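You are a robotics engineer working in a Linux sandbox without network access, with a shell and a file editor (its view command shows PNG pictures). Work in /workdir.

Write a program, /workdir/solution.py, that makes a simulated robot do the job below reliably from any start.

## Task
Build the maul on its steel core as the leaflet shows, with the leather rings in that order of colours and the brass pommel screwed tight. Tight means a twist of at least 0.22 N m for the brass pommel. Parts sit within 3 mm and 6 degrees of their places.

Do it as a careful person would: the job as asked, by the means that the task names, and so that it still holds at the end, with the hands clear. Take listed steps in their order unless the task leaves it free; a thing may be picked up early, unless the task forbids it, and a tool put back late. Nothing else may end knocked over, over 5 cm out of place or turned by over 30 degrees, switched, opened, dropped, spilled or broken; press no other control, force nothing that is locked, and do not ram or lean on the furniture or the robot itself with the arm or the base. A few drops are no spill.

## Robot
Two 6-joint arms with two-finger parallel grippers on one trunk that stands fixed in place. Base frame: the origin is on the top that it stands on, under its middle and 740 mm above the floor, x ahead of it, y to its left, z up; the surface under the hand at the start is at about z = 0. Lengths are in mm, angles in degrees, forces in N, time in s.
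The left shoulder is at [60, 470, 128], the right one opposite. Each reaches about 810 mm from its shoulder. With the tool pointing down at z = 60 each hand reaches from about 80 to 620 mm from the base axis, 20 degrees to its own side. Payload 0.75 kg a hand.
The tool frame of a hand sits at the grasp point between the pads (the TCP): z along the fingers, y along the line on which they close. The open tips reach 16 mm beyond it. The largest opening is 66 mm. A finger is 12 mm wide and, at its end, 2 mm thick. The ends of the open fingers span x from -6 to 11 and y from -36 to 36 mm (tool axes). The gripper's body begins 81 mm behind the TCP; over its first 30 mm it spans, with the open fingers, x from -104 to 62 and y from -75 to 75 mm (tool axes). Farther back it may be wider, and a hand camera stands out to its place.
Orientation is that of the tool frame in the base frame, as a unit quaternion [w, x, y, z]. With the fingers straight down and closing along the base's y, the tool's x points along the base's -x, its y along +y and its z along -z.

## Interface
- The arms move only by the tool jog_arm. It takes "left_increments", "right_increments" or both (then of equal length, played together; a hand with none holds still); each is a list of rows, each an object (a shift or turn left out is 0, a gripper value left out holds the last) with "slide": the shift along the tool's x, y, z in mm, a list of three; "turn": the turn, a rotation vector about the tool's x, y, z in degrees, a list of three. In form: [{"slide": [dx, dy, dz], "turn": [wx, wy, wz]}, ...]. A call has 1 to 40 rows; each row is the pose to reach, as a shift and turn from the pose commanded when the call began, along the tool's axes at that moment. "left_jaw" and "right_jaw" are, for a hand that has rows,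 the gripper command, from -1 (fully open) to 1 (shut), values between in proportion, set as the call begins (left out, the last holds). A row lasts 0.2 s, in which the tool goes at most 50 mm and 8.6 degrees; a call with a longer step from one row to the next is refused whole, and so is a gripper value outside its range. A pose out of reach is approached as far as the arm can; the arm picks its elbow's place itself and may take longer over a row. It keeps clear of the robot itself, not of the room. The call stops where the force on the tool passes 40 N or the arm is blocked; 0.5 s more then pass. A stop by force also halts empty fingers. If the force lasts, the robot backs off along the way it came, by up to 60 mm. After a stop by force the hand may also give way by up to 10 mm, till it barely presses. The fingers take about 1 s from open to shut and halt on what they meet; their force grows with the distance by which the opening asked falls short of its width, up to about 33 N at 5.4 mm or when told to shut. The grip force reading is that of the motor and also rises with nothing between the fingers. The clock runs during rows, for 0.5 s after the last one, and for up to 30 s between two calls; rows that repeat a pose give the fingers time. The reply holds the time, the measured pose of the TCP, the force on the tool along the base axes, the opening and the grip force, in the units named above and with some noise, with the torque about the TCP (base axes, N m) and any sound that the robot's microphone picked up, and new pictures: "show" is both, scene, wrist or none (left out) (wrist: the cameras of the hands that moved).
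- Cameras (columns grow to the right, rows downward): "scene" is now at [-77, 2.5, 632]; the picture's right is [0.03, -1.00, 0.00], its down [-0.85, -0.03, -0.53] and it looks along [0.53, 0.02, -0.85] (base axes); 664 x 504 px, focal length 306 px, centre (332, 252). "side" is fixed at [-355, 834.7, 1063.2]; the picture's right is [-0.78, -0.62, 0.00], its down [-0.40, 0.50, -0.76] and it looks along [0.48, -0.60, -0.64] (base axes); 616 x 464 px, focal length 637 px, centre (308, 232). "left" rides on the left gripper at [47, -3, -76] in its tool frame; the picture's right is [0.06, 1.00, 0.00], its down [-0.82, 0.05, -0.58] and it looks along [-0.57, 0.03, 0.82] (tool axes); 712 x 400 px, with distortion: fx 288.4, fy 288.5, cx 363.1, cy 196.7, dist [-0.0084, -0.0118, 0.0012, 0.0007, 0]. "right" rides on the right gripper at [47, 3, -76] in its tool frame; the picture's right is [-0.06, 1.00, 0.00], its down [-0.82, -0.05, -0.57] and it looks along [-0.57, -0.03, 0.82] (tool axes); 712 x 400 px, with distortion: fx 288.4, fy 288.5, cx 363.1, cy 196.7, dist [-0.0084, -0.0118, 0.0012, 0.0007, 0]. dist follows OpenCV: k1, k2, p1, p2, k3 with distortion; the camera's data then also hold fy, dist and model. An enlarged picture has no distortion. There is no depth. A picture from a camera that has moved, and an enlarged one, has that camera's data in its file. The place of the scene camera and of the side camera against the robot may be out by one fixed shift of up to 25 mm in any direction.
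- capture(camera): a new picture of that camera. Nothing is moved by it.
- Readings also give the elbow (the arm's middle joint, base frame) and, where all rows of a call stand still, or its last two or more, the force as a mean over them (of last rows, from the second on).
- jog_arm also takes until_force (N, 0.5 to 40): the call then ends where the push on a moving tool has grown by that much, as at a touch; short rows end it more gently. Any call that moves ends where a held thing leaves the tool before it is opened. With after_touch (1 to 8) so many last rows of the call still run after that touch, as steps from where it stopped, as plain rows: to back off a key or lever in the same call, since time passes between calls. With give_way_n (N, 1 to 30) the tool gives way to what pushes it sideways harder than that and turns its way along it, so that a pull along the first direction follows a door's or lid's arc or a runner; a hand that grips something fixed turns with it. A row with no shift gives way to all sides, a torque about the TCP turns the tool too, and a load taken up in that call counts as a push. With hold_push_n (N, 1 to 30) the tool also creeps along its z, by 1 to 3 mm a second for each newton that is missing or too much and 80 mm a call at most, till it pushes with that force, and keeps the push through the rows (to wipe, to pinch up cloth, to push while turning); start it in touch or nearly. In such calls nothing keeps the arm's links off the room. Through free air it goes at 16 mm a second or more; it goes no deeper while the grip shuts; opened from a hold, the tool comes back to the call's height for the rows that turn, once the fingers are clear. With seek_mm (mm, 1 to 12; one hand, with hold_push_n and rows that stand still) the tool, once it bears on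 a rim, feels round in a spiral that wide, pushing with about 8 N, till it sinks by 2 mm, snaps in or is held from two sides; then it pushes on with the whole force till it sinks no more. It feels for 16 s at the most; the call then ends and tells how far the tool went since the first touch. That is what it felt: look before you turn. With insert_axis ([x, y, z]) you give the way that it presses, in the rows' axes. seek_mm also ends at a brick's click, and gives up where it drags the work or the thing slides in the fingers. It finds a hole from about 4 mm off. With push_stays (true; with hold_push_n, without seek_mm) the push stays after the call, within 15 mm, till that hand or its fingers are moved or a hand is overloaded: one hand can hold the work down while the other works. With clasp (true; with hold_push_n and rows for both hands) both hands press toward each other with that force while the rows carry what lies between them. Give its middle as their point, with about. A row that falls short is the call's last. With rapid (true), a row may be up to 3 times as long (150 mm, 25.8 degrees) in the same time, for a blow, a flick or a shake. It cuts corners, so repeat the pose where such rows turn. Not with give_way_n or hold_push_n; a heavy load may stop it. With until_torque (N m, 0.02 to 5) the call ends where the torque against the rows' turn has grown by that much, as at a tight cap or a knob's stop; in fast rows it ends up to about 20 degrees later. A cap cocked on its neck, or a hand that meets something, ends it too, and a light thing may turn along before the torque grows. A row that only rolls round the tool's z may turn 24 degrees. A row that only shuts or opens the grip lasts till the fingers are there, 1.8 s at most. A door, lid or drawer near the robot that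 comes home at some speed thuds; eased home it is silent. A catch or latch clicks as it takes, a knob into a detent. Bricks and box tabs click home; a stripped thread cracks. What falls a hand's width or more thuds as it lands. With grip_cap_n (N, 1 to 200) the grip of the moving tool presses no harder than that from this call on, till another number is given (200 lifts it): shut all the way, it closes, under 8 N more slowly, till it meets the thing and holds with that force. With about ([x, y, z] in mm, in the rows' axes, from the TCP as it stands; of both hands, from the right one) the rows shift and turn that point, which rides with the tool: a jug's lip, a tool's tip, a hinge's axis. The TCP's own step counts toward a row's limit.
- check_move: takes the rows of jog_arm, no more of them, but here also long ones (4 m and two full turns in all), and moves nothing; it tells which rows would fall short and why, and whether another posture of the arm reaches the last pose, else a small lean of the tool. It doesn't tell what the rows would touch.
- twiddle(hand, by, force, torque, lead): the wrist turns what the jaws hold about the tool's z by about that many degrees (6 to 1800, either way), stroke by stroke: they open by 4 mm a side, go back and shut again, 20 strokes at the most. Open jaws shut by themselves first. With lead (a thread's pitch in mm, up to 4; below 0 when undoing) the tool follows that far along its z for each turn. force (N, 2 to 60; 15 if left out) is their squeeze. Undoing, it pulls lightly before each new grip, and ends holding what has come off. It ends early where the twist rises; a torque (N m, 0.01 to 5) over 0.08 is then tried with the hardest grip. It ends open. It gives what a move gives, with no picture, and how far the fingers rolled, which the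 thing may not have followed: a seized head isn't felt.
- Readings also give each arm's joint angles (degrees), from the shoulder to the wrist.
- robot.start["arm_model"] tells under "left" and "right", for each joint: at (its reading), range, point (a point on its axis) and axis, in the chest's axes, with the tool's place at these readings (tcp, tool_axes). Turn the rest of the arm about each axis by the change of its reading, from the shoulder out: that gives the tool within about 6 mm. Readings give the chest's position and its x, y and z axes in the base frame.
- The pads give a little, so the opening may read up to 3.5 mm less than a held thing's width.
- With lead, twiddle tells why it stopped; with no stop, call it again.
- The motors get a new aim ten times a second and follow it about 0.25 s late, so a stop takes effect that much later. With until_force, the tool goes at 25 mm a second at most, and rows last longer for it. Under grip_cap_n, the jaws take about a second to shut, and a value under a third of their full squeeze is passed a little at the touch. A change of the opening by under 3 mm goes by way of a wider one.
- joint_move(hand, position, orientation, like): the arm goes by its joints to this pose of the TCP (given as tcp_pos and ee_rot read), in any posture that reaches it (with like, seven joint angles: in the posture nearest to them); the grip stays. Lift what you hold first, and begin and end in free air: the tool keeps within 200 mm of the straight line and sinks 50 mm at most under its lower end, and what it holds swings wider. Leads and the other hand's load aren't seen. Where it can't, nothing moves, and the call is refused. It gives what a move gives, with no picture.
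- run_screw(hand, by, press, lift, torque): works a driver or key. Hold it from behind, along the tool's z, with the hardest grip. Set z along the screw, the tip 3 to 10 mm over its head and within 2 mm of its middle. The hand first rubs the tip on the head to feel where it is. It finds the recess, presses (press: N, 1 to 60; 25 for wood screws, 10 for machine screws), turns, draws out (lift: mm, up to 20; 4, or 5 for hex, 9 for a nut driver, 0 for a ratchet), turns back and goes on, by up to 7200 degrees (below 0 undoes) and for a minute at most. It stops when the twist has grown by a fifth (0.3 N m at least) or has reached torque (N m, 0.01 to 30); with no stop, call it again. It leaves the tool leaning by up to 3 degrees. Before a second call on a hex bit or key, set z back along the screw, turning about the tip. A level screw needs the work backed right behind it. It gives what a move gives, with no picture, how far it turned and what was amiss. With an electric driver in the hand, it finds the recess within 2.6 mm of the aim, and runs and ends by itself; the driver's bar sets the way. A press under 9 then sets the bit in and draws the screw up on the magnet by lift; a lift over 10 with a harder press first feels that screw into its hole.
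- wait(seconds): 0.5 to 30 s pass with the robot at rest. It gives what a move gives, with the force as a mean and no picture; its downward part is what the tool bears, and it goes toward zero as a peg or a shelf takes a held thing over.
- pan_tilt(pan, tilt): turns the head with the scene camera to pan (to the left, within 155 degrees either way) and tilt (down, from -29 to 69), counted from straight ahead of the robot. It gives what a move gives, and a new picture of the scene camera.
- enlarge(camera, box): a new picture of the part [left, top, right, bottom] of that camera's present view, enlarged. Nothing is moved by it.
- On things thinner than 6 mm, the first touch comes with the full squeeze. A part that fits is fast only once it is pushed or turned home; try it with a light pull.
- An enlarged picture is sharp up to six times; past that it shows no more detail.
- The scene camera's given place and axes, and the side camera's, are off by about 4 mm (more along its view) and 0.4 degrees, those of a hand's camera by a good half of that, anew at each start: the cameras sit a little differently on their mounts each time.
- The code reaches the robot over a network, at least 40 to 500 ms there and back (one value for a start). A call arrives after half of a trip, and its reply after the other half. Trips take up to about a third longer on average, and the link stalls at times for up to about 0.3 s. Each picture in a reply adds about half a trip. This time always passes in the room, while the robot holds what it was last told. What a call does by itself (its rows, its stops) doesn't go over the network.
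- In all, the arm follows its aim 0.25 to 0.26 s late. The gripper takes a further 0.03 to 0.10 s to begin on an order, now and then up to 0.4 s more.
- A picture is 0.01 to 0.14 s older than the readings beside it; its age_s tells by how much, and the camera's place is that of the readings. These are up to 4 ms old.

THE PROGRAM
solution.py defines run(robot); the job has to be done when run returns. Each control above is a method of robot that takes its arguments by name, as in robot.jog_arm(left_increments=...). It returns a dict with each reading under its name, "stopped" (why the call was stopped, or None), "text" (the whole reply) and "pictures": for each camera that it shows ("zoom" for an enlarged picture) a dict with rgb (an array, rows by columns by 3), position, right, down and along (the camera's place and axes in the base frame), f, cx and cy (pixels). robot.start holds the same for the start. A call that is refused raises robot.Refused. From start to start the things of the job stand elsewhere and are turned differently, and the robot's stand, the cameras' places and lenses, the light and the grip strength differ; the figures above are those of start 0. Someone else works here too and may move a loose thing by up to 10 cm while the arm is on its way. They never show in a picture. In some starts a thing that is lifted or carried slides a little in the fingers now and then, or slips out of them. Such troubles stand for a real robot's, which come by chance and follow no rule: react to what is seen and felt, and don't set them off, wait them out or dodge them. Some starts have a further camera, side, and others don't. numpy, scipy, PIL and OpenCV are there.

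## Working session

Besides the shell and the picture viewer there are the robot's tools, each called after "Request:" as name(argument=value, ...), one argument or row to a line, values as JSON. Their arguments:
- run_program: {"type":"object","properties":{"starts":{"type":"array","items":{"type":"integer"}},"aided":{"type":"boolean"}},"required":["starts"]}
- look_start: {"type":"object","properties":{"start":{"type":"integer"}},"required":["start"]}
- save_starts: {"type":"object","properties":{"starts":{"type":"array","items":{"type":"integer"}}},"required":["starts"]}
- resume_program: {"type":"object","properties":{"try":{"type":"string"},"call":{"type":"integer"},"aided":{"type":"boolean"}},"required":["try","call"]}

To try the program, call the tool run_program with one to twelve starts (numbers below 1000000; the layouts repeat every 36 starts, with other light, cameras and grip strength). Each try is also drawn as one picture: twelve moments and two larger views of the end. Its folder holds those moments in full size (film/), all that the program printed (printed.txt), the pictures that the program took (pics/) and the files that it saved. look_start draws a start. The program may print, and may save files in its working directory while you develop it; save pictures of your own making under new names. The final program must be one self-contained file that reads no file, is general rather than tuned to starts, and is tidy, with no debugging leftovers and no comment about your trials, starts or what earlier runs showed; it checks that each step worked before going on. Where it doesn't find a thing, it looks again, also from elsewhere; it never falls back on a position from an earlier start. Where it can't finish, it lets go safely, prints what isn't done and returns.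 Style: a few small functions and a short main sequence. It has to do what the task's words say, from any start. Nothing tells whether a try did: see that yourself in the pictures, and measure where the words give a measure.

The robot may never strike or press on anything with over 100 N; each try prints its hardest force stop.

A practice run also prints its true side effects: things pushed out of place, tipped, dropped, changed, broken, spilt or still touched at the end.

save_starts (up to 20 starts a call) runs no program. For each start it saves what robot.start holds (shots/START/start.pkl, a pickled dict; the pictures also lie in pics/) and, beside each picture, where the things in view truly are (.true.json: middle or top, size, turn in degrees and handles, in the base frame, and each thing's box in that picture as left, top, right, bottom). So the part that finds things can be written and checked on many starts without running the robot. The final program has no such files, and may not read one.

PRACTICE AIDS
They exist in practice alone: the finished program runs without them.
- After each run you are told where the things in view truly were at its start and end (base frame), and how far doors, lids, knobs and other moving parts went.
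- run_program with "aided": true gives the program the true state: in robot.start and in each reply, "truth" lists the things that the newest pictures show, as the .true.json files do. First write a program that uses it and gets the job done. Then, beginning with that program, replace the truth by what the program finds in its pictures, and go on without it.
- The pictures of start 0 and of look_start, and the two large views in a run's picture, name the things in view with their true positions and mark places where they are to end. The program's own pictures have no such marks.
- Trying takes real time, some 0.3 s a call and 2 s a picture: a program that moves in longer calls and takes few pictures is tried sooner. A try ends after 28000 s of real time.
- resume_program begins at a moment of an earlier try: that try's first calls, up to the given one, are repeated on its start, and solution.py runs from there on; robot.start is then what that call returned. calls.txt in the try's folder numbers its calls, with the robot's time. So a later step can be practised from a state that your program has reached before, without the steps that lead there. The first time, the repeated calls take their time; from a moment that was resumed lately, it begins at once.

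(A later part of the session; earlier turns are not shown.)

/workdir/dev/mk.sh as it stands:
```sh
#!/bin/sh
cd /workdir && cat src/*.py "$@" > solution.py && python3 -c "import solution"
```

```bash
cd /workdir && sed -n 1,330p solution.py
```

```text
"""Builds the stacked leather maul on its steel core.

The head camera reads the leaflet and finds the parts. A hand takes each part,
centres it over the core with two cameras and slides it down. The pommel is
screwed on in strokes round the core. Lengths are in mm, angles in degrees.
"""
import itertools
from contextlib import suppress
from copy import copy
from dataclasses import dataclass, replace
from functools import partial

import cv2
import numpy as np
from scipy.ndimage import median_filter
from scipy.optimize import linear_sum_assignment
from scipy.signal import find_peaks
from scipy.spatial.transform import Rotation

norm, inv = np.linalg.norm, np.linalg.inv
UP = np.array([0.0, 0.0, 1.0])


class Setback(Exception):
    """A step did not work out."""


# ---------------------------------------------------------------- geometry

def unit(v):
    return v / (norm(v, axis=-1, keepdims=True) + 1e-12)


def frame(place=(0, 0, 0), turn=(0, 0, 0)):
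    """4 x 4 poses from places and rotation vectors."""
    place, turn = np.broadcast_arrays(np.asarray(place, float), np.asarray(turn, float))
    pose = np.tile(np.eye(4), place.shape[:-1] + (1, 1))
    turns = Rotation.from_rotvec(np.radians(turn).reshape(-1, 3))
    pose[..., :3, :3] = turns.as_matrix().reshape(turn.shape + (3,))
    pose[..., :3, 3] = place
    return pose


def spin(axis, angle):
    return frame(turn=np.multiply.outer(angle, np.eye(3)["xyz".index(axis)]))


def at(pose):
    return pose[..., :3, 3]


def axis_of(pose):
    return pose[..., :3, 2]


def turn_of(pose):
    return Rotation.from_matrix(pose[..., :3, :3]).as_rotvec(degrees=True)


def carry(pose, points):
    """Points given in the pose's axes, in base axes."""
    return points @ np.swapaxes(pose[..., :3, :3], -1, -2) + at(pose)[..., None, :]


def nudge(pose, shift=(0, 0, 0), turn=(0, 0, 0)):
    """The pose turned about its own origin and shifted, both in base axes."""
    return frame(at(pose) + shift, turn) @ frame(-at(pose)) @ pose


def between(start, goal, shares):
    return nudge(start, np.outer(shares, at(goal) - at(start)), np.outer(shares, turn_of(goal @ inv(start))))


def swing(a, b):
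    """The shortest turn from direction a to direction b."""
    normal = np.cross(a, b)
    return unit(normal) * np.degrees(np.arctan2(norm(normal), a @ b))


def tilt_between(a, b):
    return norm(swing(axis_of(a), axis_of(b)))


def bearing(v):
    return np.degrees(np.arctan2(v[..., 1], v[..., 0]))


def grid(*ranges):
    return np.array(list(itertools.product(*ranges)), float)


# ------------------------------------------------------------------ shapes

class Turned:
    """A round part: its profile as (radius, height) from below, its bore, and which corners show no edge."""

    def __init__(self, name, profile, bores=(0, 0), either_way=False, smooth=()):
        self.name, self.bores, self.either_way, self.smooth = name, bores, either_way, smooth
        self.profile = np.array(profile, float)
        self.radius, self.half = self.profile.max(axis=0)
        sides = np.diff(self.profile, axis=0)
        self.normals = np.vstack([(0, -1), unit(sides[:, ::-1] * (1, -1)), (0, 1)])
        self.corners = carry(spin("z", np.arange(0, 360, 20)), np.insert(self.profile, 1, 0, axis=1)).reshape(-1, 3)

    def edges(self, eye, count):
        """Points and directions of the edges seen from eye, in the part's axes."""
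        angle = (np.arange(count) + 0.5) * 2 * np.pi / count
        out = np.c_[np.cos(angle), np.sin(angle), 0 * angle]
        along = out[:, [1, 0, 2]] * (-1, 1, 0)
        corners = np.vstack([self.profile[:1], self.profile])
        level = (self.normals * (corners - (0, eye[2]))).sum(axis=1)
        facing = np.outer(self.normals[:, 0], out @ eye) > level[:, None]
        found, size = [], max(self.radius, 10)
        for i, (r, z) in enumerate(self.profile):
            seen = facing[i] ^ facing[i + 1] if i in self.smooth else facing[i] | facing[i + 1]
            seen &= np.diff(np.arange(count + 1) * r // size) > 0
            if i or self.bores[0]:
                found.append((r * out[seen] + z * UP, along[seen]))
        for end in (0, -1):
            if self.bores[end] and facing[end, 0]:
                found.append((self.bores[end] * out[::2] + self.profile[end, 1] * UP, along[::2]))
        for i, (low, high) in enumerate(zip(self.profile, self.profile[1:]), 1):
            cosine = level[i] / (self.normals[i, 0] * norm(eye[:2]) + 1e-9)
            steps = round(norm(high - low) * count / (5 * size))
            if abs(cosine) < 1 and steps:
                for a in np.arctan2(eye[1], eye[0]) + np.arccos(cosine) * np.array([-1, 1]):
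                    plane = np.array([(np.cos(a), np.sin(a), 0), UP])
                    found.append(line(low @ plane, high @ plane, steps))
        return [np.vstack(pieces) for pieces in zip(*found)]

    def distance(self, points):
        beside = np.hypot(points[..., 0], points[..., 1]) - self.radius
        beyond = np.maximum(points[..., 2] - self.half, self.profile[0, 1] - points[..., 2])
        return np.where((beside > 0) & (beyond > 0), np.hypot(beside, beyond), np.maximum(beside, beyond))


class Wire:
    """A thing known by its straight edges, given as chains of corners."""

    def __init__(self, name, *chains, box=()):
        self.name, self.box, self.corners = name, np.array(box), grid(*zip(*box))
        self.lines = [pair for chain in chains for pair in itertools.pairwise(np.array(chain, float))]

    def edges(self, eye, count):
        return [np.vstack(pieces) for pieces in zip(*(line(a, b, count // 2) for a, b in self.lines))]

    def distance(self, points):
        return np.maximum(self.box[0] - points, points - self.box[1]).max(axis=-1)


class Pile:
    """Round shapes on one axis, each given with its height and with how densely its edges count."""

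    def __init__(self, *layers):
        self.layers = layers

    def edges(self, eye, count):
        found = []
        for shape, z, density in self.layers:
            points, ways = shape.edges(eye - z * UP, count * density)
            points, seen = points + z * UP, np.ones(len(points), bool)
            sights = points + np.multiply.outer((1, 2, 4, 8, 16, 28), unit(eye - points))
            for other, height, _ in self.layers:
                if height != z:
                    seen &= other.distance(sights - height * UP).min(axis=0) > 0
            found.append((points[seen], ways[seen]))
        return [np.vstack(pieces) for pieces in zip(*found)]


def line(a, b, count):
    share = (np.arange(count)[:, None] + 0.5) / count
    return a + share * (b - a), np.tile(unit(b - a), (count, 1))


@dataclass(eq=False)
class Thing:
    """A shape at a pose, with what a picture has told of it."""
    shape: object
    pose: np.ndarray
    score: float = 0.0
    evidence: float = 0.0
    colour: np.ndarray = None
    doubt: np.ndarray = None


HEAD = Turned("head", [(25, -35), (27, -33), (27, 33), (25, 35)], (5.7, 5.7), True)
GUARD = Turned("brass guard", [(22, -7), (22, 1), (16.5, 7)], (6, 6))
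RING = Turned("leather ring", [(16.5, -8.5), (16.5, 8.5)], (5.6, 5.6), True)
FERRULE = Turned("ferrule", [(16.3, -5), (17, -4.3), (17, 4.3), (16.3, 5)], (5.8, 5.8), True, (0, 3))
POMMEL = Turned("brass pommel", [(16.2, -11.2), (18.1, -9.1), (18.1, 3), (16, 7.1), (7.4, 11.2)],
                (4.5, 0), smooth=(3, 4))
FINGER_EDGES = [(12, 44.5, -4), (7, 39.3, 16)], [(7, 33.2, 16), (-2, 33.2, 16), (-10, 35.7, -4)]
FINGERS = Wire("fingertips", *(np.multiply(chain, (1, side, 1)) for chain in FINGER_EDGES for side in (-1, 1)))
BOARD = Wire("board", [(-110, -300, 0), (110, -300, 0), (110, 300, 0), (-110, 300, 0), (-110, -300, 0)],
             [(-110, -300, -12), (-110, 300, -12)], box=[(-110, -300, -12), (110, 300, 0)])
LEAFLET = Wire("leaflet", [(-210, 0, 0), (210, 0, 0), (210, 300, 0), (-210, 300, 0), (-210, 0, 0)],
               box=[(-210, -10, -150), (210, 300, 0)])
HAND_BOXES = [Wire("gripper", box=[(-40, -77, -240), (64, 77, -70)]),
              Wire("motor", box=[(-112, -24, -145), (0, 24, -85)]),
              Wire("fingers", box=[(-15, -45, -70), (20, 45, 16)])]
FINGER_BOXES = [Wire("finger", box=[(-14, 33 * side, -40), (19, 48 * side, 14)]) for side in (-1, 1)]
BOARD_TOP, SEAT, TIP_HEIGHT = 12, 24, 231
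THREAD_GAP, PITCH = 7, 1.25  # the way down the thread in all, and in one turn


def core_end(length):
    """So much of the core's upper end."""
    profile = [(r, z) for r, z in ((5, -17.8), (3.9, -13.8), (3.9, -2.3), (3, 0)) if z > 1 - length]
    return Turned("core", [(profile[0][0], -length)] + profile, smooth=range(len(profile) - 2))


def column(place, radius, top):
    return Thing(Turned("column", [(radius, -top), (radius, 0)]), frame((place[0], place[1], top)))


# ------------------------------------------------------------------ seeing

class View:
    """A picture, the pose of its camera and its colour gradients."""

    def __init__(self, rgb, pose, focal, centre):
        self.rgb, self.pose, self.focal, self.centre = rgb, pose, focal, np.asarray(centre)
        self.size = np.array(rgb.shape[1::-1])
        tone = cv2.GaussianBlur(rgb.astype(np.float32), (0, 0), 0.9)
        self.slopes = [cv2.Sobel(tone, -1, *way) / 8 for way in ((1, 0), (0, 1))]
        self.light = cv2.blur(tone, (5, 5)) + 40

    def shrunk(self, factor):
        rgb = cv2.resize(self.rgb, None, fx=factor, fy=factor, interpolation=cv2.INTER_AREA)
        return View(rgb, self.pose, self.focal * factor, self.centre * factor)

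    def depth(self, points):
        return (points - at(self.pose)) @ axis_of(self.pose)

    def pixels(self, points):
        local = (points - at(self.pose)) @ self.pose[:3, :3]
        return self.centre - 0.5 + self.focal * local[..., :2] / np.maximum(local[..., 2:], 1)

    def colours(self, points):
        return sample(self.rgb, self.pixels(points))

    def outline(self, thing, count=60):
        """The thing's edge points in this picture, their pixels and their normals there."""
        points, ways = thing.shape.edges(carry(inv(thing.pose), at(self.pose))[0], count)
        points, ahead = carry(thing.pose, points), carry(thing.pose, points + 0.1 * ways)
        pixels = self.pixels(points)
        normals = unit(self.pixels(ahead) - pixels)[:, ::-1] * (-1, 1)
        return points, pixels, normals

    def covered(self, things, grown=0):
        """Which pixels the things cover, with a margin of so many mm."""
        mask = np.zeros(self.rgb.shape[:2], np.uint8)
        for thing in things:
            corners = self.pixels(carry(thing.pose, thing.shape.corners))
            hull = cv2.convexHull(np.clip(corners, -1e4, 1e4).astype(np.int32))
            margin = abs(grown) * self.focal / max(self.depth(at(thing.pose)), 100)
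            cv2.fillConvexPoly(mask, hull, 1)
            cv2.polylines(mask, [hull], True, int(grown >= 0), int(2 * margin) + 1)
        return mask > 0

    def without(self, things):
        """This view, blind to all edges where it shows the things."""
        self.slopes = [slope * ~self.covered(things, 2)[..., None] for slope in self.slopes]
        return self

    def contrast(self, pixels, normals, light):
        """From 0 to 1, how clear an edge crosses each pixel square to its normal."""
        du, dv = (sample(slope, pixels) / light for slope in self.slopes)
        nu, nv = normals[..., :1].astype(np.float32), normals[..., 1:].astype(np.float32)
        excess = np.maximum(norm(du * nu + dv * nv, axis=-1) - 1.5 * norm(du * nv - dv * nu, axis=-1), 0)
        return excess / (excess + 0.015)


def sample(image, pixels):
    places = pixels.astype(np.float32).reshape(len(pixels), -1, 2)
    return cv2.remap(image, places, None, cv2.INTER_LINEAR).reshape(*pixels.shape[:-1], -1)


def search(view, guesses, reach, grain):
    """Each guess slid across the picture to its best match, best first.

    reach is how far it may slide and grain the size of a step, both in mm.
    """
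    depth = view.depth(at(guesses[0].pose))
    view = view.shrunk(min(1, depth / view.focal / grain))
    span = int(reach * view.focal / depth) + 1
    everywhere = np.dstack(np.meshgrid(*map(np.arange, view.size)))
    ways = spin("z", np.arange(0, 180, 15))[:, :2, 0]
    maps = np.array([np.pad(view.contrast(everywhere, way, 2 * view.light), 2 * span + 1) for way in ways])
    windows = np.lib.stride_tricks.sliding_window_view(maps, (2 * span + 1,) * 2, axis=(1, 2))
    found = []
    for guess in guesses:
        _, pixels, normals = view.outline(guess, 32)
        u, v = np.clip(np.round(pixels) + span + 1, 0, view.size + 2 * span + 1).astype(int).T
        scores = windows[np.round(bearing(normals) / 15).astype(int) % 12, v, u].mean(axis=0)
        _, score, _, peak = cv2.minMaxLoc(scores)
        shift = view.pose[:3, :2] @ (np.array(peak) - span) * view.depth(at(guess.pose)) / view.focal
        found.append(replace(guess, pose=nudge(guess.pose, shift), score=score))
    return sorted(found, key=lambda thing: -thing.score)


def edge_offsets(view, thing, reach):
    """For each edge point: its pixel's rates with the pose, the offset to the nearest edge, and a weight."""
    points, pixels, normals = view.outline(thing)
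    steps = np.linspace(-reach, reach, 25)
    light = np.maximum(sample(view.light, pixels[:, None]), 40)
    contrast = view.contrast(pixels[:, None] + steps[:, None] * normals[:, None], normals[:, None], light)
    peaks = contrast[:, 1:-1] * (contrast[:, 1:-1] >= np.maximum(contrast[:, 2:], contrast[:, :-2]))
    peaks *= np.exp(-0.7 * (steps[1:-1] / reach) ** 2)
    offsets = steps[1 + peaks.argmax(axis=1)]
    moves = [*np.eye(3), *(np.radians(np.cross(a, points - at(thing.pose))) for a in np.eye(3))]
    rates = np.array([((view.pixels(points + 0.01 * m) - pixels) * normals).sum(axis=1) * 100 for m in moves]).T
    inside = ((pixels > 0) & (pixels < view.size)).all(axis=1)
    return rates[inside], offsets[inside], peaks.max(axis=1)[inside]


def fit(view, thing, place_doubt, turn_doubt, first_reach=8):
    """The thing moved until its outline lies on the view's edges, which are first sought within so many pixels."""
    stiffness, total = 3 / np.r_[np.ones(3) * place_doubt, np.ones(3) * turn_doubt] ** 2, np.zeros(6)
    for reach in (*np.geomspace(first_reach, 2, 5), 2):
        rates, offsets, weights = edge_offsets(view, thing, reach)
        step = np.zeros(6)
        for spread in reach / np.array([1.5, 2, 3]):
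            trust = weights / (1 + ((offsets - rates @ step) / spread) ** 2) ** 2
            doubt = inv(rates.T * trust @ rates + np.diag(stiffness))
            step = doubt @ (rates.T * trust @ offsets - stiffness * total)
        total += step
        score = weights[abs(offsets - rates @ step) < 1.2].sum() / max(len(weights), 40)
        thing = replace(thing, pose=nudge(thing.pose, step[:3], step[3:]), score=score, doubt=3 * doubt)
    return thing
```

```bash
cd /workdir && dev/mk.sh dev/logw.py && printf '\nPOST = False\nKEEP = False\ndef yaws(h): return ""\n' >> solution.py && python3 -c "import solution" && sed -n 440,700p solution_050.py
```

```text
        return self.rig.close_up("scene", self.given, self.fix, point, radius)


class Hand:
    """One arm. Its joints truly stand off their readings by a sag, which it learns from what it sees."""

    def __init__(self, rig, side):
        self.rig, self.side, self.sign = rig, side, 1 if side == "left" else -1
        self.shoulder = np.add(rig.readings["chest position"], rig.readings["arm_model"][side]["point"][1])
        self.lens = inv(self.read_pose()) @ camera_pose(rig.readings["pictures"][side])
        self.lens_fix, self.sags, self.friction = np.eye(4), [], FRICTION
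        self.opening, self.load, self.source, self.stopped = OPEN, None, None, None
        self.aim_afresh()
        if np.allclose(self.aim[:3, :3], np.diag([-1, 1, -1]), atol=0.03):
            self.aim[:3, :3] = np.diag([-1, 1, -1])

    def aim_afresh(self):
        self.aim, self.plan = self.read_pose(), self.joints(self.read_pose())
        self.lead = np.zeros(6)

    def pin_aim(self):
        """Tells the arm its aim outright, since rows count from it and a row that fell short has moved it."""
        with suppress(self.rig.robot.Refused):
            self.rig.call("joint_move", hand=self.side, position=at(self.aim).tolist(),
                          orientation=np.roll(Rotation.from_matrix(self.aim[:3, :3]).as_quat(), 1).tolist(),
                          like=self.reading("joint angles").tolist())

    def reading(self, name):
        return np.array(self.rig.readings[f"{self.side}_{name}"])

    def read_pose(self):
        joints = np.delete(self.reading("joint angles"), 2) * (-self.sign, 1, 1, -self.sign, 1, -self.sign)
        pose = arm_pose(self.shoulder, joints)
        return nudge(pose, self.reading("tcp_pos") - at(pose))

    def sag(self, joints):
        """The sag in this posture, from the nearest postures in which it was learnt."""
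        if not self.sags:
            return DROOP
        postures, sags = np.moveaxis(self.sags, 1, 0)
        return np.average(sags, axis=0, weights=(9 + ((postures - joints) ** 2).sum(axis=1)) ** -2.0)

    def true_joints(self, read):
        return read + self.sag(read + self.sag(read))

    def joints(self, pose=None):
        return self.true_joints(self.joints(self.read_pose())) if pose is None else arm_joints(self.shoulder, pose)

    def pose(self, joints=None):
        return arm_pose(self.shoulder, self.joints() if joints is None else joints)

    def planned(self):
        return self.pose(self.true_joints(self.plan))

    def held(self):
        return replace(self.load, pose=self.pose() @ self.load.pose)

    def look(self, point, radius):
        read = self.read_pose()
        return self.rig.close_up(self.side, read @ self.lens, self.pose() @ self.lens_fix @ inv(read), point, radius)

    def learn_sag(self, seen, true, tilt_doubt=0.5):
        """Corrects the sag so that the thing that the hand has seen comes to lie at its true pose."""
        joints, relative = self.joints(), inv(self.pose()) @ seen.pose
        spread, noise = np.diag([1, 1, 1, 2, 2, 2]), np.diag([0.01] * 3 + [tilt_doubt ** 2] * 3)
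        noise[3:, 3:] += 4 * seen.doubt[3:, 3:]
        for _ in range(2):
            poses = self.pose(joints + np.vstack([np.zeros(6), 0.1 * np.eye(6)])) @ relative
            misses = np.c_[at(true) - at(poses), np.degrees(np.cross(axis_of(poses), axis_of(true)))]
            rates = 10 * (misses[0] - misses[1:]).T
            joints = joints + spread @ rates.T @ np.linalg.solve(rates @ spread @ rates.T + noise, misses[0])
            noise[3:, 3:] *= 100
        self.sags = [entry for entry in self.sags if norm(entry[0] - joints) > 18]
        self.sags.append((joints, joints - self.joints(self.read_pose())))

    def jog(self, steps, opening, options):
        """Sends these steps as rows. Tells whether they were run to the end."""
        if opening is not None:
            self.opening, options = opening, {**options, f"{self.side}_jaw": float(1 - 2 * opening / OPEN)}
        rows = [{"slide": at(step).tolist(), "turn": turn_of(step).tolist()} for step in steps]
        reply = self.rig.call("jog_arm", **{f"{self.side}_increments": rows}, **options)
        self.aim, self.stopped = self.aim @ steps[-1], reply["stopped"]
        if self.stopped or "out of reach" in reply["text"]:
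            self.aim_afresh()
            if "now the measured one" not in reply["text"]:
                self.pin_aim()
        if self.load and self.reading("gripper_width") < 6:
            lost, self.load = self.load, None
            raise Setback(f"the {lost.shape.name} slipped out of the fingers")
        return not self.stopped

    def grip(self, opening):
        """Opens or shuts the fingers where the hand is. Returns the width between them."""
        self.load = None
        self.jog([np.eye(4)], opening, {})
        return float(self.reading("gripper_width"))

    def play(self, path, opening=None, ahead=6, **options):
        """Runs through these joint angles, each joint aimed ahead by its friction. Tells whether it got through."""
        aims = [self.aim]
        for joints in np.clip(path, *JOINT_RANGE):
            joints = joints - self.sag(joints)
            self.lead, self.plan = np.clip(self.lead + ahead * (joints - self.plan), *self.friction), joints
            step = inv(aims[-1]) @ self.pose(joints + self.lead)
            count = int(max(norm(at(step)) / 49, norm(turn_of(step)) / 8.3)) + 1
            aims += [aims[-1] @ frame(at(step) * k / count, turn_of(step) * k / count) for k in range(1, count + 1)]
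        return all(self.jog(inv(self.aim) @ aims[k:k + 40], opening, options) for k in range(1, len(aims), 40))

    def slide(self, goal, step=12, **options):
        start = self.planned()
        count = int(max(norm(at(goal) - at(start)), 5 * norm(turn_of(goal @ inv(start)))) / step) + 1
        return self.play(self.joints(between(start, goal, np.arange(1, count + 1) / count)), **options)

    def shove(self, shift, step=8):
        """Shifts the aim without turning it at all, which is the most exact way to make a short move."""
        count = int(norm(shift) / step) + 1
        aims = nudge(self.aim, np.outer(np.arange(1, count + 3).clip(max=count) / count, shift))
        self.plan = self.joints(aims[-1]) - self.lead
        return self.jog(inv(self.aim) @ aims, None, {})

    def take_stock(self, before=None):
        """Plans on from where the joints stand. Their trail since they left the angles before tells their friction."""
        joints = self.joints(self.read_pose())
        pushed = self.lead == self.friction
        self.plan, self.lead = joints, np.clip(self.plan + self.lead - joints, -4, 4)
        ways, width = np.array([[-1], [1]]), FRICTION[1] - FRICTION[0]
        edges = self.friction
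        if before is not None:
            moved = ways * (joints - before) > 0.04
            edges = np.where(pushed, self.lead + 0.05 * ways * width * ~moved, edges)
            edges = np.where(ways * (joints - before) > 0.25, self.lead, edges)
        self.friction = self.lead + ways * np.clip(ways * (edges - self.lead), 0, width)

    def settle(self, goal, within, shares=(0.5, 0.7), point=PAD):
        """Closes in on the goal in ever shorter steps, till this point of the tool is within so many mm of it."""
        for share in (*shares, 1, 1, 1, 0):
            miss = (carry(goal, point) - carry(self.pose(), point))[0]
            if norm(miss / within) < 1 or not share:
                return norm(miss / within) < 3
            before = self.joints(self.read_pose())
            if not (self.slide(nudge(goal, (share - 1) * miss), 8) if norm(miss) > 15 else self.shove(share * miss)):
                return False
            self.take_stock(before)

    def hull(self):
        if self.load is None:
            return hand_hull(max(self.opening, 40))
        return np.vstack([hand_hull(2 * self.load.shape.radius), carry(self.load.pose, self.load.shape.corners)])

    def clearance(self, joints, hull, obstacles):
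        """How far the hand and forearm stay from all obstacles; below 0 also where a joint is out of range."""
        poses = self.pose(joints)
        elbow = frame(self.shoulder) @ spin("z", joints[..., 0]) @ spin("y", joints[..., 1] + ELBOW_KINK)
        elbow, wrist = carry(elbow, UPPER_ARM * UP[None]), carry(poses, -WRIST_TO_TCP * UP[None])
        points = np.concatenate([carry(poses, hull), wrist + np.linspace(0, 1, 12)[:, None] * (elbow - wrist)], -2)
        margins = np.r_[np.clip(0.08 * (16 - hull[:, 2]), 0, 12), [45] * 12]
        gaps = points[..., 2]
        for thing in obstacles:
            gaps = np.minimum(gaps, thing.shape.distance((points - at(thing.pose)) @ thing.pose[:3, :3]))
        in_range = ((joints > JOINT_RANGE[0]) & (joints < JOINT_RANGE[1])).all(axis=-1)
        return np.where(in_range, (gaps - margins).min(axis=-1), -99)

    def by_joints(self, start, end):
        poses = self.pose(np.linspace(start, end, 6))
        steps = inv(poses[:-1]) @ poses[1:]
        count = int(5 * max(norm(at(steps), axis=1).max() / 18, norm(turn_of(steps), axis=1).max() / 3.6)) + 1
        return np.linspace(start, end, count + 1)[1:]

    def route(self, goal, obstacles):
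        """Joint angles that lead to the goal by the shortest detour that keeps clear of the obstacles."""
        start, end, hull = self.true_joints(self.plan), self.joints(goal), self.hull()
        rng = np.random.default_rng(0)
        shares = rng.uniform((0, 0.5), (0.5, 1), (250, 2))[..., None]
        detours = rng.normal((0, -8, -4, 0, 4, 0), (10, 15, 15, 8, 15, 8), (250, 6)) * np.linspace(0, 2, 250)[:, None]
        choice = (-12, None)
        for vias in start + shares * (end - start) + detours[:, None]:
            if self.clearance(np.linspace(*vias, 5), hull, obstacles).min() < 0:
                continue
            path = np.vstack([self.by_joints(*ends) for ends in itertools.pairwise([start, *vias, end])])
            gaps = self.clearance(np.clip(path, *JOINT_RANGE + [[0.1], [-0.1]]), hull, obstacles)
            rise = 3 * np.arange(len(path))
            spare = (gaps - np.minimum(25, np.minimum(gaps[0] + rise, gaps[-1] + rise[::-1]))).min()
            choice = max(choice, (spare, path), key=lambda entry: entry[0])
            if spare > -2:
                break
        if choice[1] is None:
            raise Setback(f"the {self.side} hand finds no clear way")
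        return choice[1]

    def travel(self, goal, obstacles, opening=None):
        """Goes to the goal round the obstacles, and once more slowly if it is stopped."""
        for pace in (2, 1):
            if abs(self.joints(goal) - self.joints()).max() < 3 and opening in (None, self.opening):
                return
            path, self.friction = self.route(goal, obstacles), (self.friction + FRICTION) / 2
            if self.play([path[0], *path[pace:-2:pace], *path[-2:], path[-1]], opening):
                return self.take_stock()
        raise Setback(f"the {self.side} hand is held up")


# ----------------------------------------------------------------- finding

STEPS = [HEAD, GUARD] + 6 * [RING] + [FERRULE, POMMEL]
DRAWN_AT = [(-80, 208), (0, 226), (80, 226), (160, 226), (-160, 139),  # where on the leaflet each step's part is drawn
            (-80, 139), (0, 137), (80, 137), (160, 142), (-160, 53)]
PRINT_CURVE = (-1.6, -1.3, -0.95, -0.6, 0), (-1.42, -0.74, -0.3, -0.1, 0.05)  # from printed tones to real ones
HUES = np.array([(1, 0, 0.12), (-1, 1, 0.12), (0, -1, 0.12)])  # from tones to redness, yellowness and lightness
WOOD, MAT_REDNESS = np.array([0.13, 0.24, -0.01]), -0.37
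GLOSS = {GUARD: (0.18, 0.12, -0.12), POMMEL: (0.18, 0.12, -0.12), FERRULE: (0, -0.02, -0.09)}  # metal against its ink
SURE = 1  # the merit of a find that needs no second look
NEAR, FAR = 96, 200  # how far round the board parts are sought, at first and at the most
ATTITUDES = [spin("z", turn) @ spin("y", tilt) for tilt in range(0, 181, 15)
             for turn in np.linspace(0, 360, int(23.9 * np.sin(np.radians(tilt))) + 1, endpoint=False)]


def height_of(step):
    """The height of the stack before that step."""
    return SEAT + sum(2 * shape.half for shape in STEPS[:step])


def find(view, thing, reach, tilt_doubt):
    """The thing in this view, within reach of where it is expected and tilted by about tilt_doubt at most."""
    across = view.pose[:3, 0], np.cross(view.pose[:3, 0], axis_of(thing.pose))
    depths = np.linspace(-1, 1, 7) * (0.4 * reach + 0.03 * view.depth(at(thing.pose)))
    tilts = grid(*2 * [(-tilt_doubt, 0, tilt_doubt) if tilt_doubt > 1 else (0,)]) @ across
    guesses = [guess for pose in nudge(thing.pose, turn=tilts)
               for guess in at_depths(view, replace(thing, pose=pose), depths)]
    found = [fit(view, match, 20, tilt_doubt) for match in search(view, guesses, reach, 0.5)[:16]]
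    return max(found, key=lambda seen: seen.score - 0.02 * (tilt_between(seen.pose, thing.pose) / tilt_doubt) ** 2)


def find_sheet(head, shape, poses, radius):
    """The board or the leaflet, near any of the poses. The head turns about until it shows."""
    for pan in (0, 35, -35):
        head.turn(pan)
        view = head.look(carry(head.given, 500 * UP)[0], 600)
        matches = search(view, [Thing(shape, pose) for pose in poses], 40, 5)[:8]
        rough = best(fit(view, match, 30, (0.5, 0.5, 10), 5) for match in matches)
        view = head.look(carry(rough.pose, shape.box.mean(axis=0) * (1, 1, 0))[0], radius)
        matches = search(view, at_depths(view, rough, range(-20, 21, 5)), 10, 1.5)[:4]
        sheet = best(fit(view, match, 30, (0.5, 0.5, 10), 5) for match in matches)
        if sheet.score > 0.6:
            return sheet, view
    raise Setback(f"the {shape.name} is not to be seen")


def find_board(head):
    """The board. Its level top and the foot of the head's own pole tell where the scene camera truly is."""
    poses = [frame((x, y, BOARD_TOP), turn * UP)
             for x, y, turn in grid(range(210, 491, 40), range(-240, 241, 60), range(-12, 13, 4))]
    board, _ = find_sheet(head, BOARD, poses, 330)
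    head.fix = frame((*at(board.pose)[:2], BOARD_TOP), swing(axis_of(board.pose), UP)) @ frame(-at(board.pose))
    foot = column((1.4, 0), 50.8, 30)
    view = head.look(at(foot.pose), 100)
    matches = search(view, at_depths(view, foot, range(-20, 21, 5)), 35, 1)
    seen = best(fit(view, match, (20, 20, 3), 0.1, 4) for match in matches)
    if seen.score < 0.3:
        raise Setback("the scene camera does not show the foot of its pole")
    seen, = at_depths(view, seen, [at(seen.pose)[2] - at(foot.pose)[2]])
    head.fix = frame((at(foot.pose) - at(seen.pose)) * (1, 1, 0)) @ head.fix
    return replace(board, pose=head.fix @ board.pose)
```

Request:
run_program(
  starts=[230],
  aided=true,
)

```text
start 230: the program ran to its end; ended at 1057 s after 628 calls; force stops 0; side effects: none; picture: runs/052_start230/film.png
truly, at the start (base frame, mm): maul head middle [389.0, 122.0, 47.0], turned -2.0 degrees; brass guard middle [420.0, -234.0, 19.0], turned 142.0 degrees; leather grip ring middle [334.0, -241.0, 21.0], turned -141.0 degrees; leather grip ring middle [453.0, 85.0, 21.0], turned 89.0 degrees; leather grip ring middle [289.0, -180.0, 21.0], turned -42.0 degrees; leather grip ring middle [509.0, 83.0, 9.0], turned 79.0 degrees; leather grip ring middle [386.0, -163.0, 21.0], turned 12.0 degrees; leather grip ring middle [349.0, 212.0, 21.0], turned 90.0 degrees; ferrule middle [421.0, 347.0, 17.0], turned -88.0 degrees; brass pommel middle [467.0, -25.0, 23.0], turned -165.0 degrees; maul core middle [360.0, 55.0, 122.0], turned -90.0 degrees; maul kit board middle [360.0, 55.0, 12.0], turned -90.0 degrees; polishing cloth middle [381.0, -449.0, 15.0], its own corners [[456.0, -444.0, 1.0], [381.0, -400.0, 8.0], [242.0, -394.0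, 1.0], [408.0, -523.0, 1.0]], 32% lying open
truly, at the end (base frame, mm): maul head middle [360.0, 55.0, 59.0], turned 18.0 degrees; brass guard middle [360.0, 55.0, 101.0], turned 36.0 degrees; leather grip ring middle [360.0, 55.0, 116.0], turned 65.0 degrees; leather grip ring middle [360.0, 55.0, 133.0], turned 107.0 degrees; leather grip ring middle [360.0, 55.0, 150.0], turned -36.0 degrees; leather grip ring middle [360.0, 55.0, 201.0], turned 62.0 degrees; leather grip ring middle [360.0, 55.0, 184.0], turned -99.0 degrees; leather grip ring middle [360.0, 55.0, 167.0], turned -128.0 degrees; ferrule middle [359.0, 55.0, 215.0], turned 88.0 degrees; brass pommel middle [360.0, 55.0, 231.0], turned 173.0 degrees; polishing cloth middle [354.0, 533.0, 15.0], its own corners [[396.0, 479.0, 1.0], [434.0, 604.0, 1.0], [428.0, 605.0, 1.0], [255.0, 562.0, 1.0]], 36% lying open; polishing cloth middle [381.0, -449.0, 15.0], its own corners [[456.0, -444.0, 1.0], [381.0, -400.0, 8.0], [242.0, -394.0, 1.0], [408.0, -523.0, 1.0]], 32% lying open; leaflet middle [615.0, 389.0, 133.0], turned -96.0 degrees; maul core middle [360.0, 55.0, 122.0], turned -91.0 degrees; maul kit board middle [360.0, 55.0, 12.0], turned -90.0 degrees
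The maul is built.
```

```bash
cd /workdir && cp solution_050.py solution.py && md5sum solution.py && ls runs | tail -2 && grep -n -B6 -A4 "STOP" runs/052_start230/log.txt | grep -v "until_torque" | cut -c1-230 | head -120
```

```text
ae506aace79c9c9c74feefa63b73ecdf  solution.py
051_start235
052_start230
556- 618 1039.3      d205 sight_pommel<g left tip 0.67 exp [360.4  56.1 215. ] off [-0.9 -1.  -0.3] 1.0  core tilt 0 0.7s
557- 618 1039.3      d206 sight_pommel<g left tip 0.56 exp [359.5  55.1 214.7] off [ 0. -0. -0.] 0.6  core tilt 0 0.5s
558- 618 1039.3      d207 sight_pommel<g left brass pommel 0.65 exp [359.5  55.1 230.9] off [1.1 3.1 0.2] 1.8 true [360.  55. 231.] tilt 0 core tilt 0 0.4s
559- 618 1039.3   sight_pommel 0 -> -0.7
560- 619 1042.5   settle left True [ 1.3 -0.6 -0.8] 0.3
561- 620 1043.7   grip left 0 35.0 27.0
562: 621 1045.2    STOP stopped in row 3 (left hand): the torque grew by the amount asked; the commanded pose is now the measured one ['left']
563- 621 1045.2   swivel_to None -55 [0.2, 0.45, -0.38] [ 8.1 -4.6  6.4]
564- 622 1046.2   grip left 54.2 53.9 0.1
565- 622 1046.2   stroke 36 inf 
566- 622 1046.2   screw_down ok
```

```bash
cd /workdir && md5sum solution.py && python3 - <<'E'
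import difflib
def rd(p):
    L=[l.split() for l in open(p)]
    out=[];t0=0
    for l in L:
        t=float(l[1]); out.append((int(l[0]),t,round(t-t0,1),l[3])); t0=t
    return out
a=rd('runs/051_start230/calls.txt'); b=rd('runs/052_start230/calls.txt')
import numpy as np
# align by dynamic programming
n,m=len(a),len(b)
C=np.zeros((n+1,m+1)); C[:,0]=np.arange(n+1)*1.0; C[0]=np.arange(m+1)*1.0
cost=lambda x,y: 9 if x[3]!=y[3] else min(1.8,abs(x[2]-y[2])/max(1,.5*(x[2]+y[2]))*2)
for i in range(n):
    for j in range(m):
        C[i+1,j+1]=min(C[i,j]+cost(a[i],b[j]),C[i,j+1]+1,C[i+1,j]+1)
i,j=n,m;out=[]
while i or j:
    if i and j and np.isclose(C[i,j],C[i-1,j-1]+cost(a[i-1],b[j-1])):
        if cost(a[i-1],b[j-1])>0.8 and a[i-1][3]=='jog_arm': out.append(('diff',a[i-1],b[j-1]))
        i-=1;j-=1
    elif i and np.isclose(C[i,j],C[i-1,j]+1): out.append(('only 051',a[i-1],j)); i-=1
    else: out.append(('only 052',b[j-1],i)); j-=1
for o in out[::-1]: print(*o)
E
grep -n "=====" runs/052_start230/log.txt | cut -c1-120
```

```text
ae506aace79c9c9c74feefa63b73ecdf  solution.py
only 052 (48, 96.1, 1.3, 'jog_arm') 47
only 052 (66, 123.5, 1.2, 'jog_arm') 64
only 051 (89, 167.3, 1.2, 'jog_arm') 90
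only 051 (110, 202.0, 1.4, 'jog_arm') 110
only 052 (130, 211.2, 0.9, 'enlarge') 129
only 052 (148, 227.4, 0.6, 'enlarge') 146
only 052 (167, 250.2, 1.2, 'jog_arm') 164
only 052 (171, 253.8, 1.1, 'jog_arm') 167
only 051 (173, 275.5, 1.2, 'jog_arm') 176
only 051 (181, 289.1, 1.4, 'jog_arm') 183
only 052 (209, 311.5, 1.1, 'jog_arm') 206
only 051 (236, 372.3, 0.1, 'enlarge') 238
only 051 (237, 378.9, 6.6, 'jog_arm') 238
only 051 (238, 379.0, 0.1, 'enlarge') 238
only 051 (239, 379.4, 0.4, 'enlarge') 238
only 051 (240, 380.9, 1.5, 'enlarge') 238
only 051 (241, 382.4, 1.5, 'enlarge') 238
only 051 (242, 384.0, 1.6, 'enlarge') 238
only 051 (243, 384.4, 0.4, 'enlarge') 238
only 051 (244, 384.7, 0.3, 'enlarge') 238
only 051 (245, 384.9, 0.2, 'enlarge') 238
only 051 (246, 385.2, 0.3, 'enlarge') 238
only 051 (247, 389.8, 4.6, 'jog_arm') 238
only 051 (250, 392.6, 1.4, 'jog_arm') 240
only 051 (257, 399.7, 1.2, 'jog_arm') 246
only 051 (277, 430.3, 1.3, 'jog_arm') 265
diff (299, 462.1, 3.6, 'jog_arm') (287, 431.5, 5.9, 'jog_arm')
only 052 (296, 446.1, 1.0, 'jog_arm') 307
diff (314, 484.0, 0.9, 'jog_arm') (303, 454.9, 1.4, 'jog_arm')
only 052 (330, 494.7, 1.4, 'jog_arm') 340
diff (349, 536.9, 1.2, 'jog_arm') (339, 510.4, 1.8, 'jog_arm')
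only 051 (351, 539.6, 1.6, 'jog_arm') 340
diff (376, 578.8, 6.1, 'jog_arm') (365, 547.3, 3.6, 'jog_arm')
only 052 (367, 549.7, 1.4, 'jog_arm') 377
only 052 (374, 561.7, 1.3, 'jog_arm') 383
only 052 (377, 565.2, 1.2, 'jog_arm') 385
only 052 (397, 596.8, 1.3, 'jog_arm') 404
only 052 (399, 599.3, 1.2, 'jog_arm') 405
diff (412, 639.4, 0.7, 'jog_arm') (406, 612.9, 1.1, 'jog_arm')
diff (423, 656.9, 1.8, 'jog_arm') (417, 630.7, 1.2, 'jog_arm')
only 052 (430, 652.3, 1.2, 'jog_arm') 435
only 052 (442, 666.5, 1.2, 'jog_arm') 446
only 052 (443, 668.9, 2.4, 'jog_arm') 446
only 052 (444, 669.0, 0.1, 'enlarge') 446
only 052 (445, 675.7, 6.7, 'jog_arm') 446
only 052 (446, 675.7, 0.0, 'enlarge') 446
only 052 (447, 678.2, 2.5, 'jog_arm') 446
only 052 (450, 680.6, 0.0, 'enlarge') 448
only 052 (451, 686.9, 6.3, 'jog_arm') 448
only 052 (452, 687.0, 0.1, 'enlarge') 448
only 052 (454, 690.5, 1.2, 'jog_arm') 449
only 052 (455, 692.3, 1.8, 'jog_arm') 449
diff (453, 704.2, 2.4, 'jog_arm') (459, 703.5, 4.4, 'jog_arm')
only 052 (460, 704.3, 0.8, 'jog_arm') 453
only 052 (463, 706.5, 0.1, 'enlarge') 455
only 052 (464, 712.6, 6.1, 'jog_arm') 455
only 052 (465, 712.7, 0.1, 'enlarge') 455
only 052 (466, 714.8, 2.1, 'jog_arm') 455
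only 052 (508, 785.9, 1.4, 'jog_arm') 496
only 052 (514, 799.4, 1.1, 'jog_arm') 501
only 052 (570, 950.5, 1.2, 'jog_arm') 556
only 052 (572, 952.8, 1.1, 'jog_arm') 557
diff (558, 942.7, 4.4, 'jog_arm') (573, 955.4, 2.6, 'jog_arm')
only 052 (576, 959.2, 1.2, 'jog_arm') 560
diff (579, 984.4, 4.4, 'jog_arm') (595, 998.0, 2.8, 'jog_arm')
diff (587, 999.9, 4.6, 'jog_arm') (603, 1013.8, 3.0, 'jog_arm')
only 051 (598, 1020.5, 2.6, 'jog_arm') 613
only 051 (599, 1021.6, 1.1, 'jog_arm') 613
only 051 (601, 1025.4, 1.0, 'jog_arm') 614
only 051 (602, 1026.1, 0.7, 'jog_arm') 614
only 051 (603, 1027.3, 1.2, 'jog_arm') 614
only 051 (604, 1028.5, 1.2, 'jog_arm') 614
only 051 (605, 1029.9, 1.4, 'jog_arm') 614
only 051 (606, 1030.9, 1.0, 'jog_arm') 614
only 051 (607, 1031.7, 0.8, 'jog_arm') 614
only 051 (608, 1032.8, 1.1, 'jog_arm') 614
only 051 (609, 1034.0, 1.2, 'jog_arm') 614
only 051 (610, 1035.1, 1.1, 'jog_arm') 614
only 051 (618, 1050.6, 4.4, 'jog_arm') 621
62:  42   82.1   plan_grasp ===== 0 head left [-38.  13. 115. -51.  26.  74.] lean 40
93:  82  141.8   plan_grasp ===== 1 brass guard right [  22.   43.   72.   26.   97. -142.] lean 40
126: 162  199.9   plan_grasp ===== 2 leather ring right [  31.   38.   83.   15.  101. -161.] lean 45
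157: 199  294.7   plan_grasp ===== 3 leather ring left [-36.  31.  90. -40.  39.  71.] lean 35
188: 237  348.9   plan_grasp ===== 4 leather ring left [-71.  49.  61.   1.  25.  -1.] lean 45
219: 275  406.0   plan_grasp ===== 5 leather ring left [-34.  36.  82. -14.  94. 158.] lean 35
250: 313  464.2   plan_grasp ===== 6 leather ring right [  30.   43.   71.   30.   94. -135.] lean 40
281: 353  523.9   plan_grasp ===== 7 leather ring left [-41.  35.  86.   1.  24.  -2.] lean 35
312: 391  578.8   plan_grasp ===== 8 ferrule left [ -26.   35.   84.   14.   93. -159.] lean 35
343: 427  639.9   plan_grasp ===== 9 brass pommel right [47. 35. 86.  6. 19. -8.] lean 40
```

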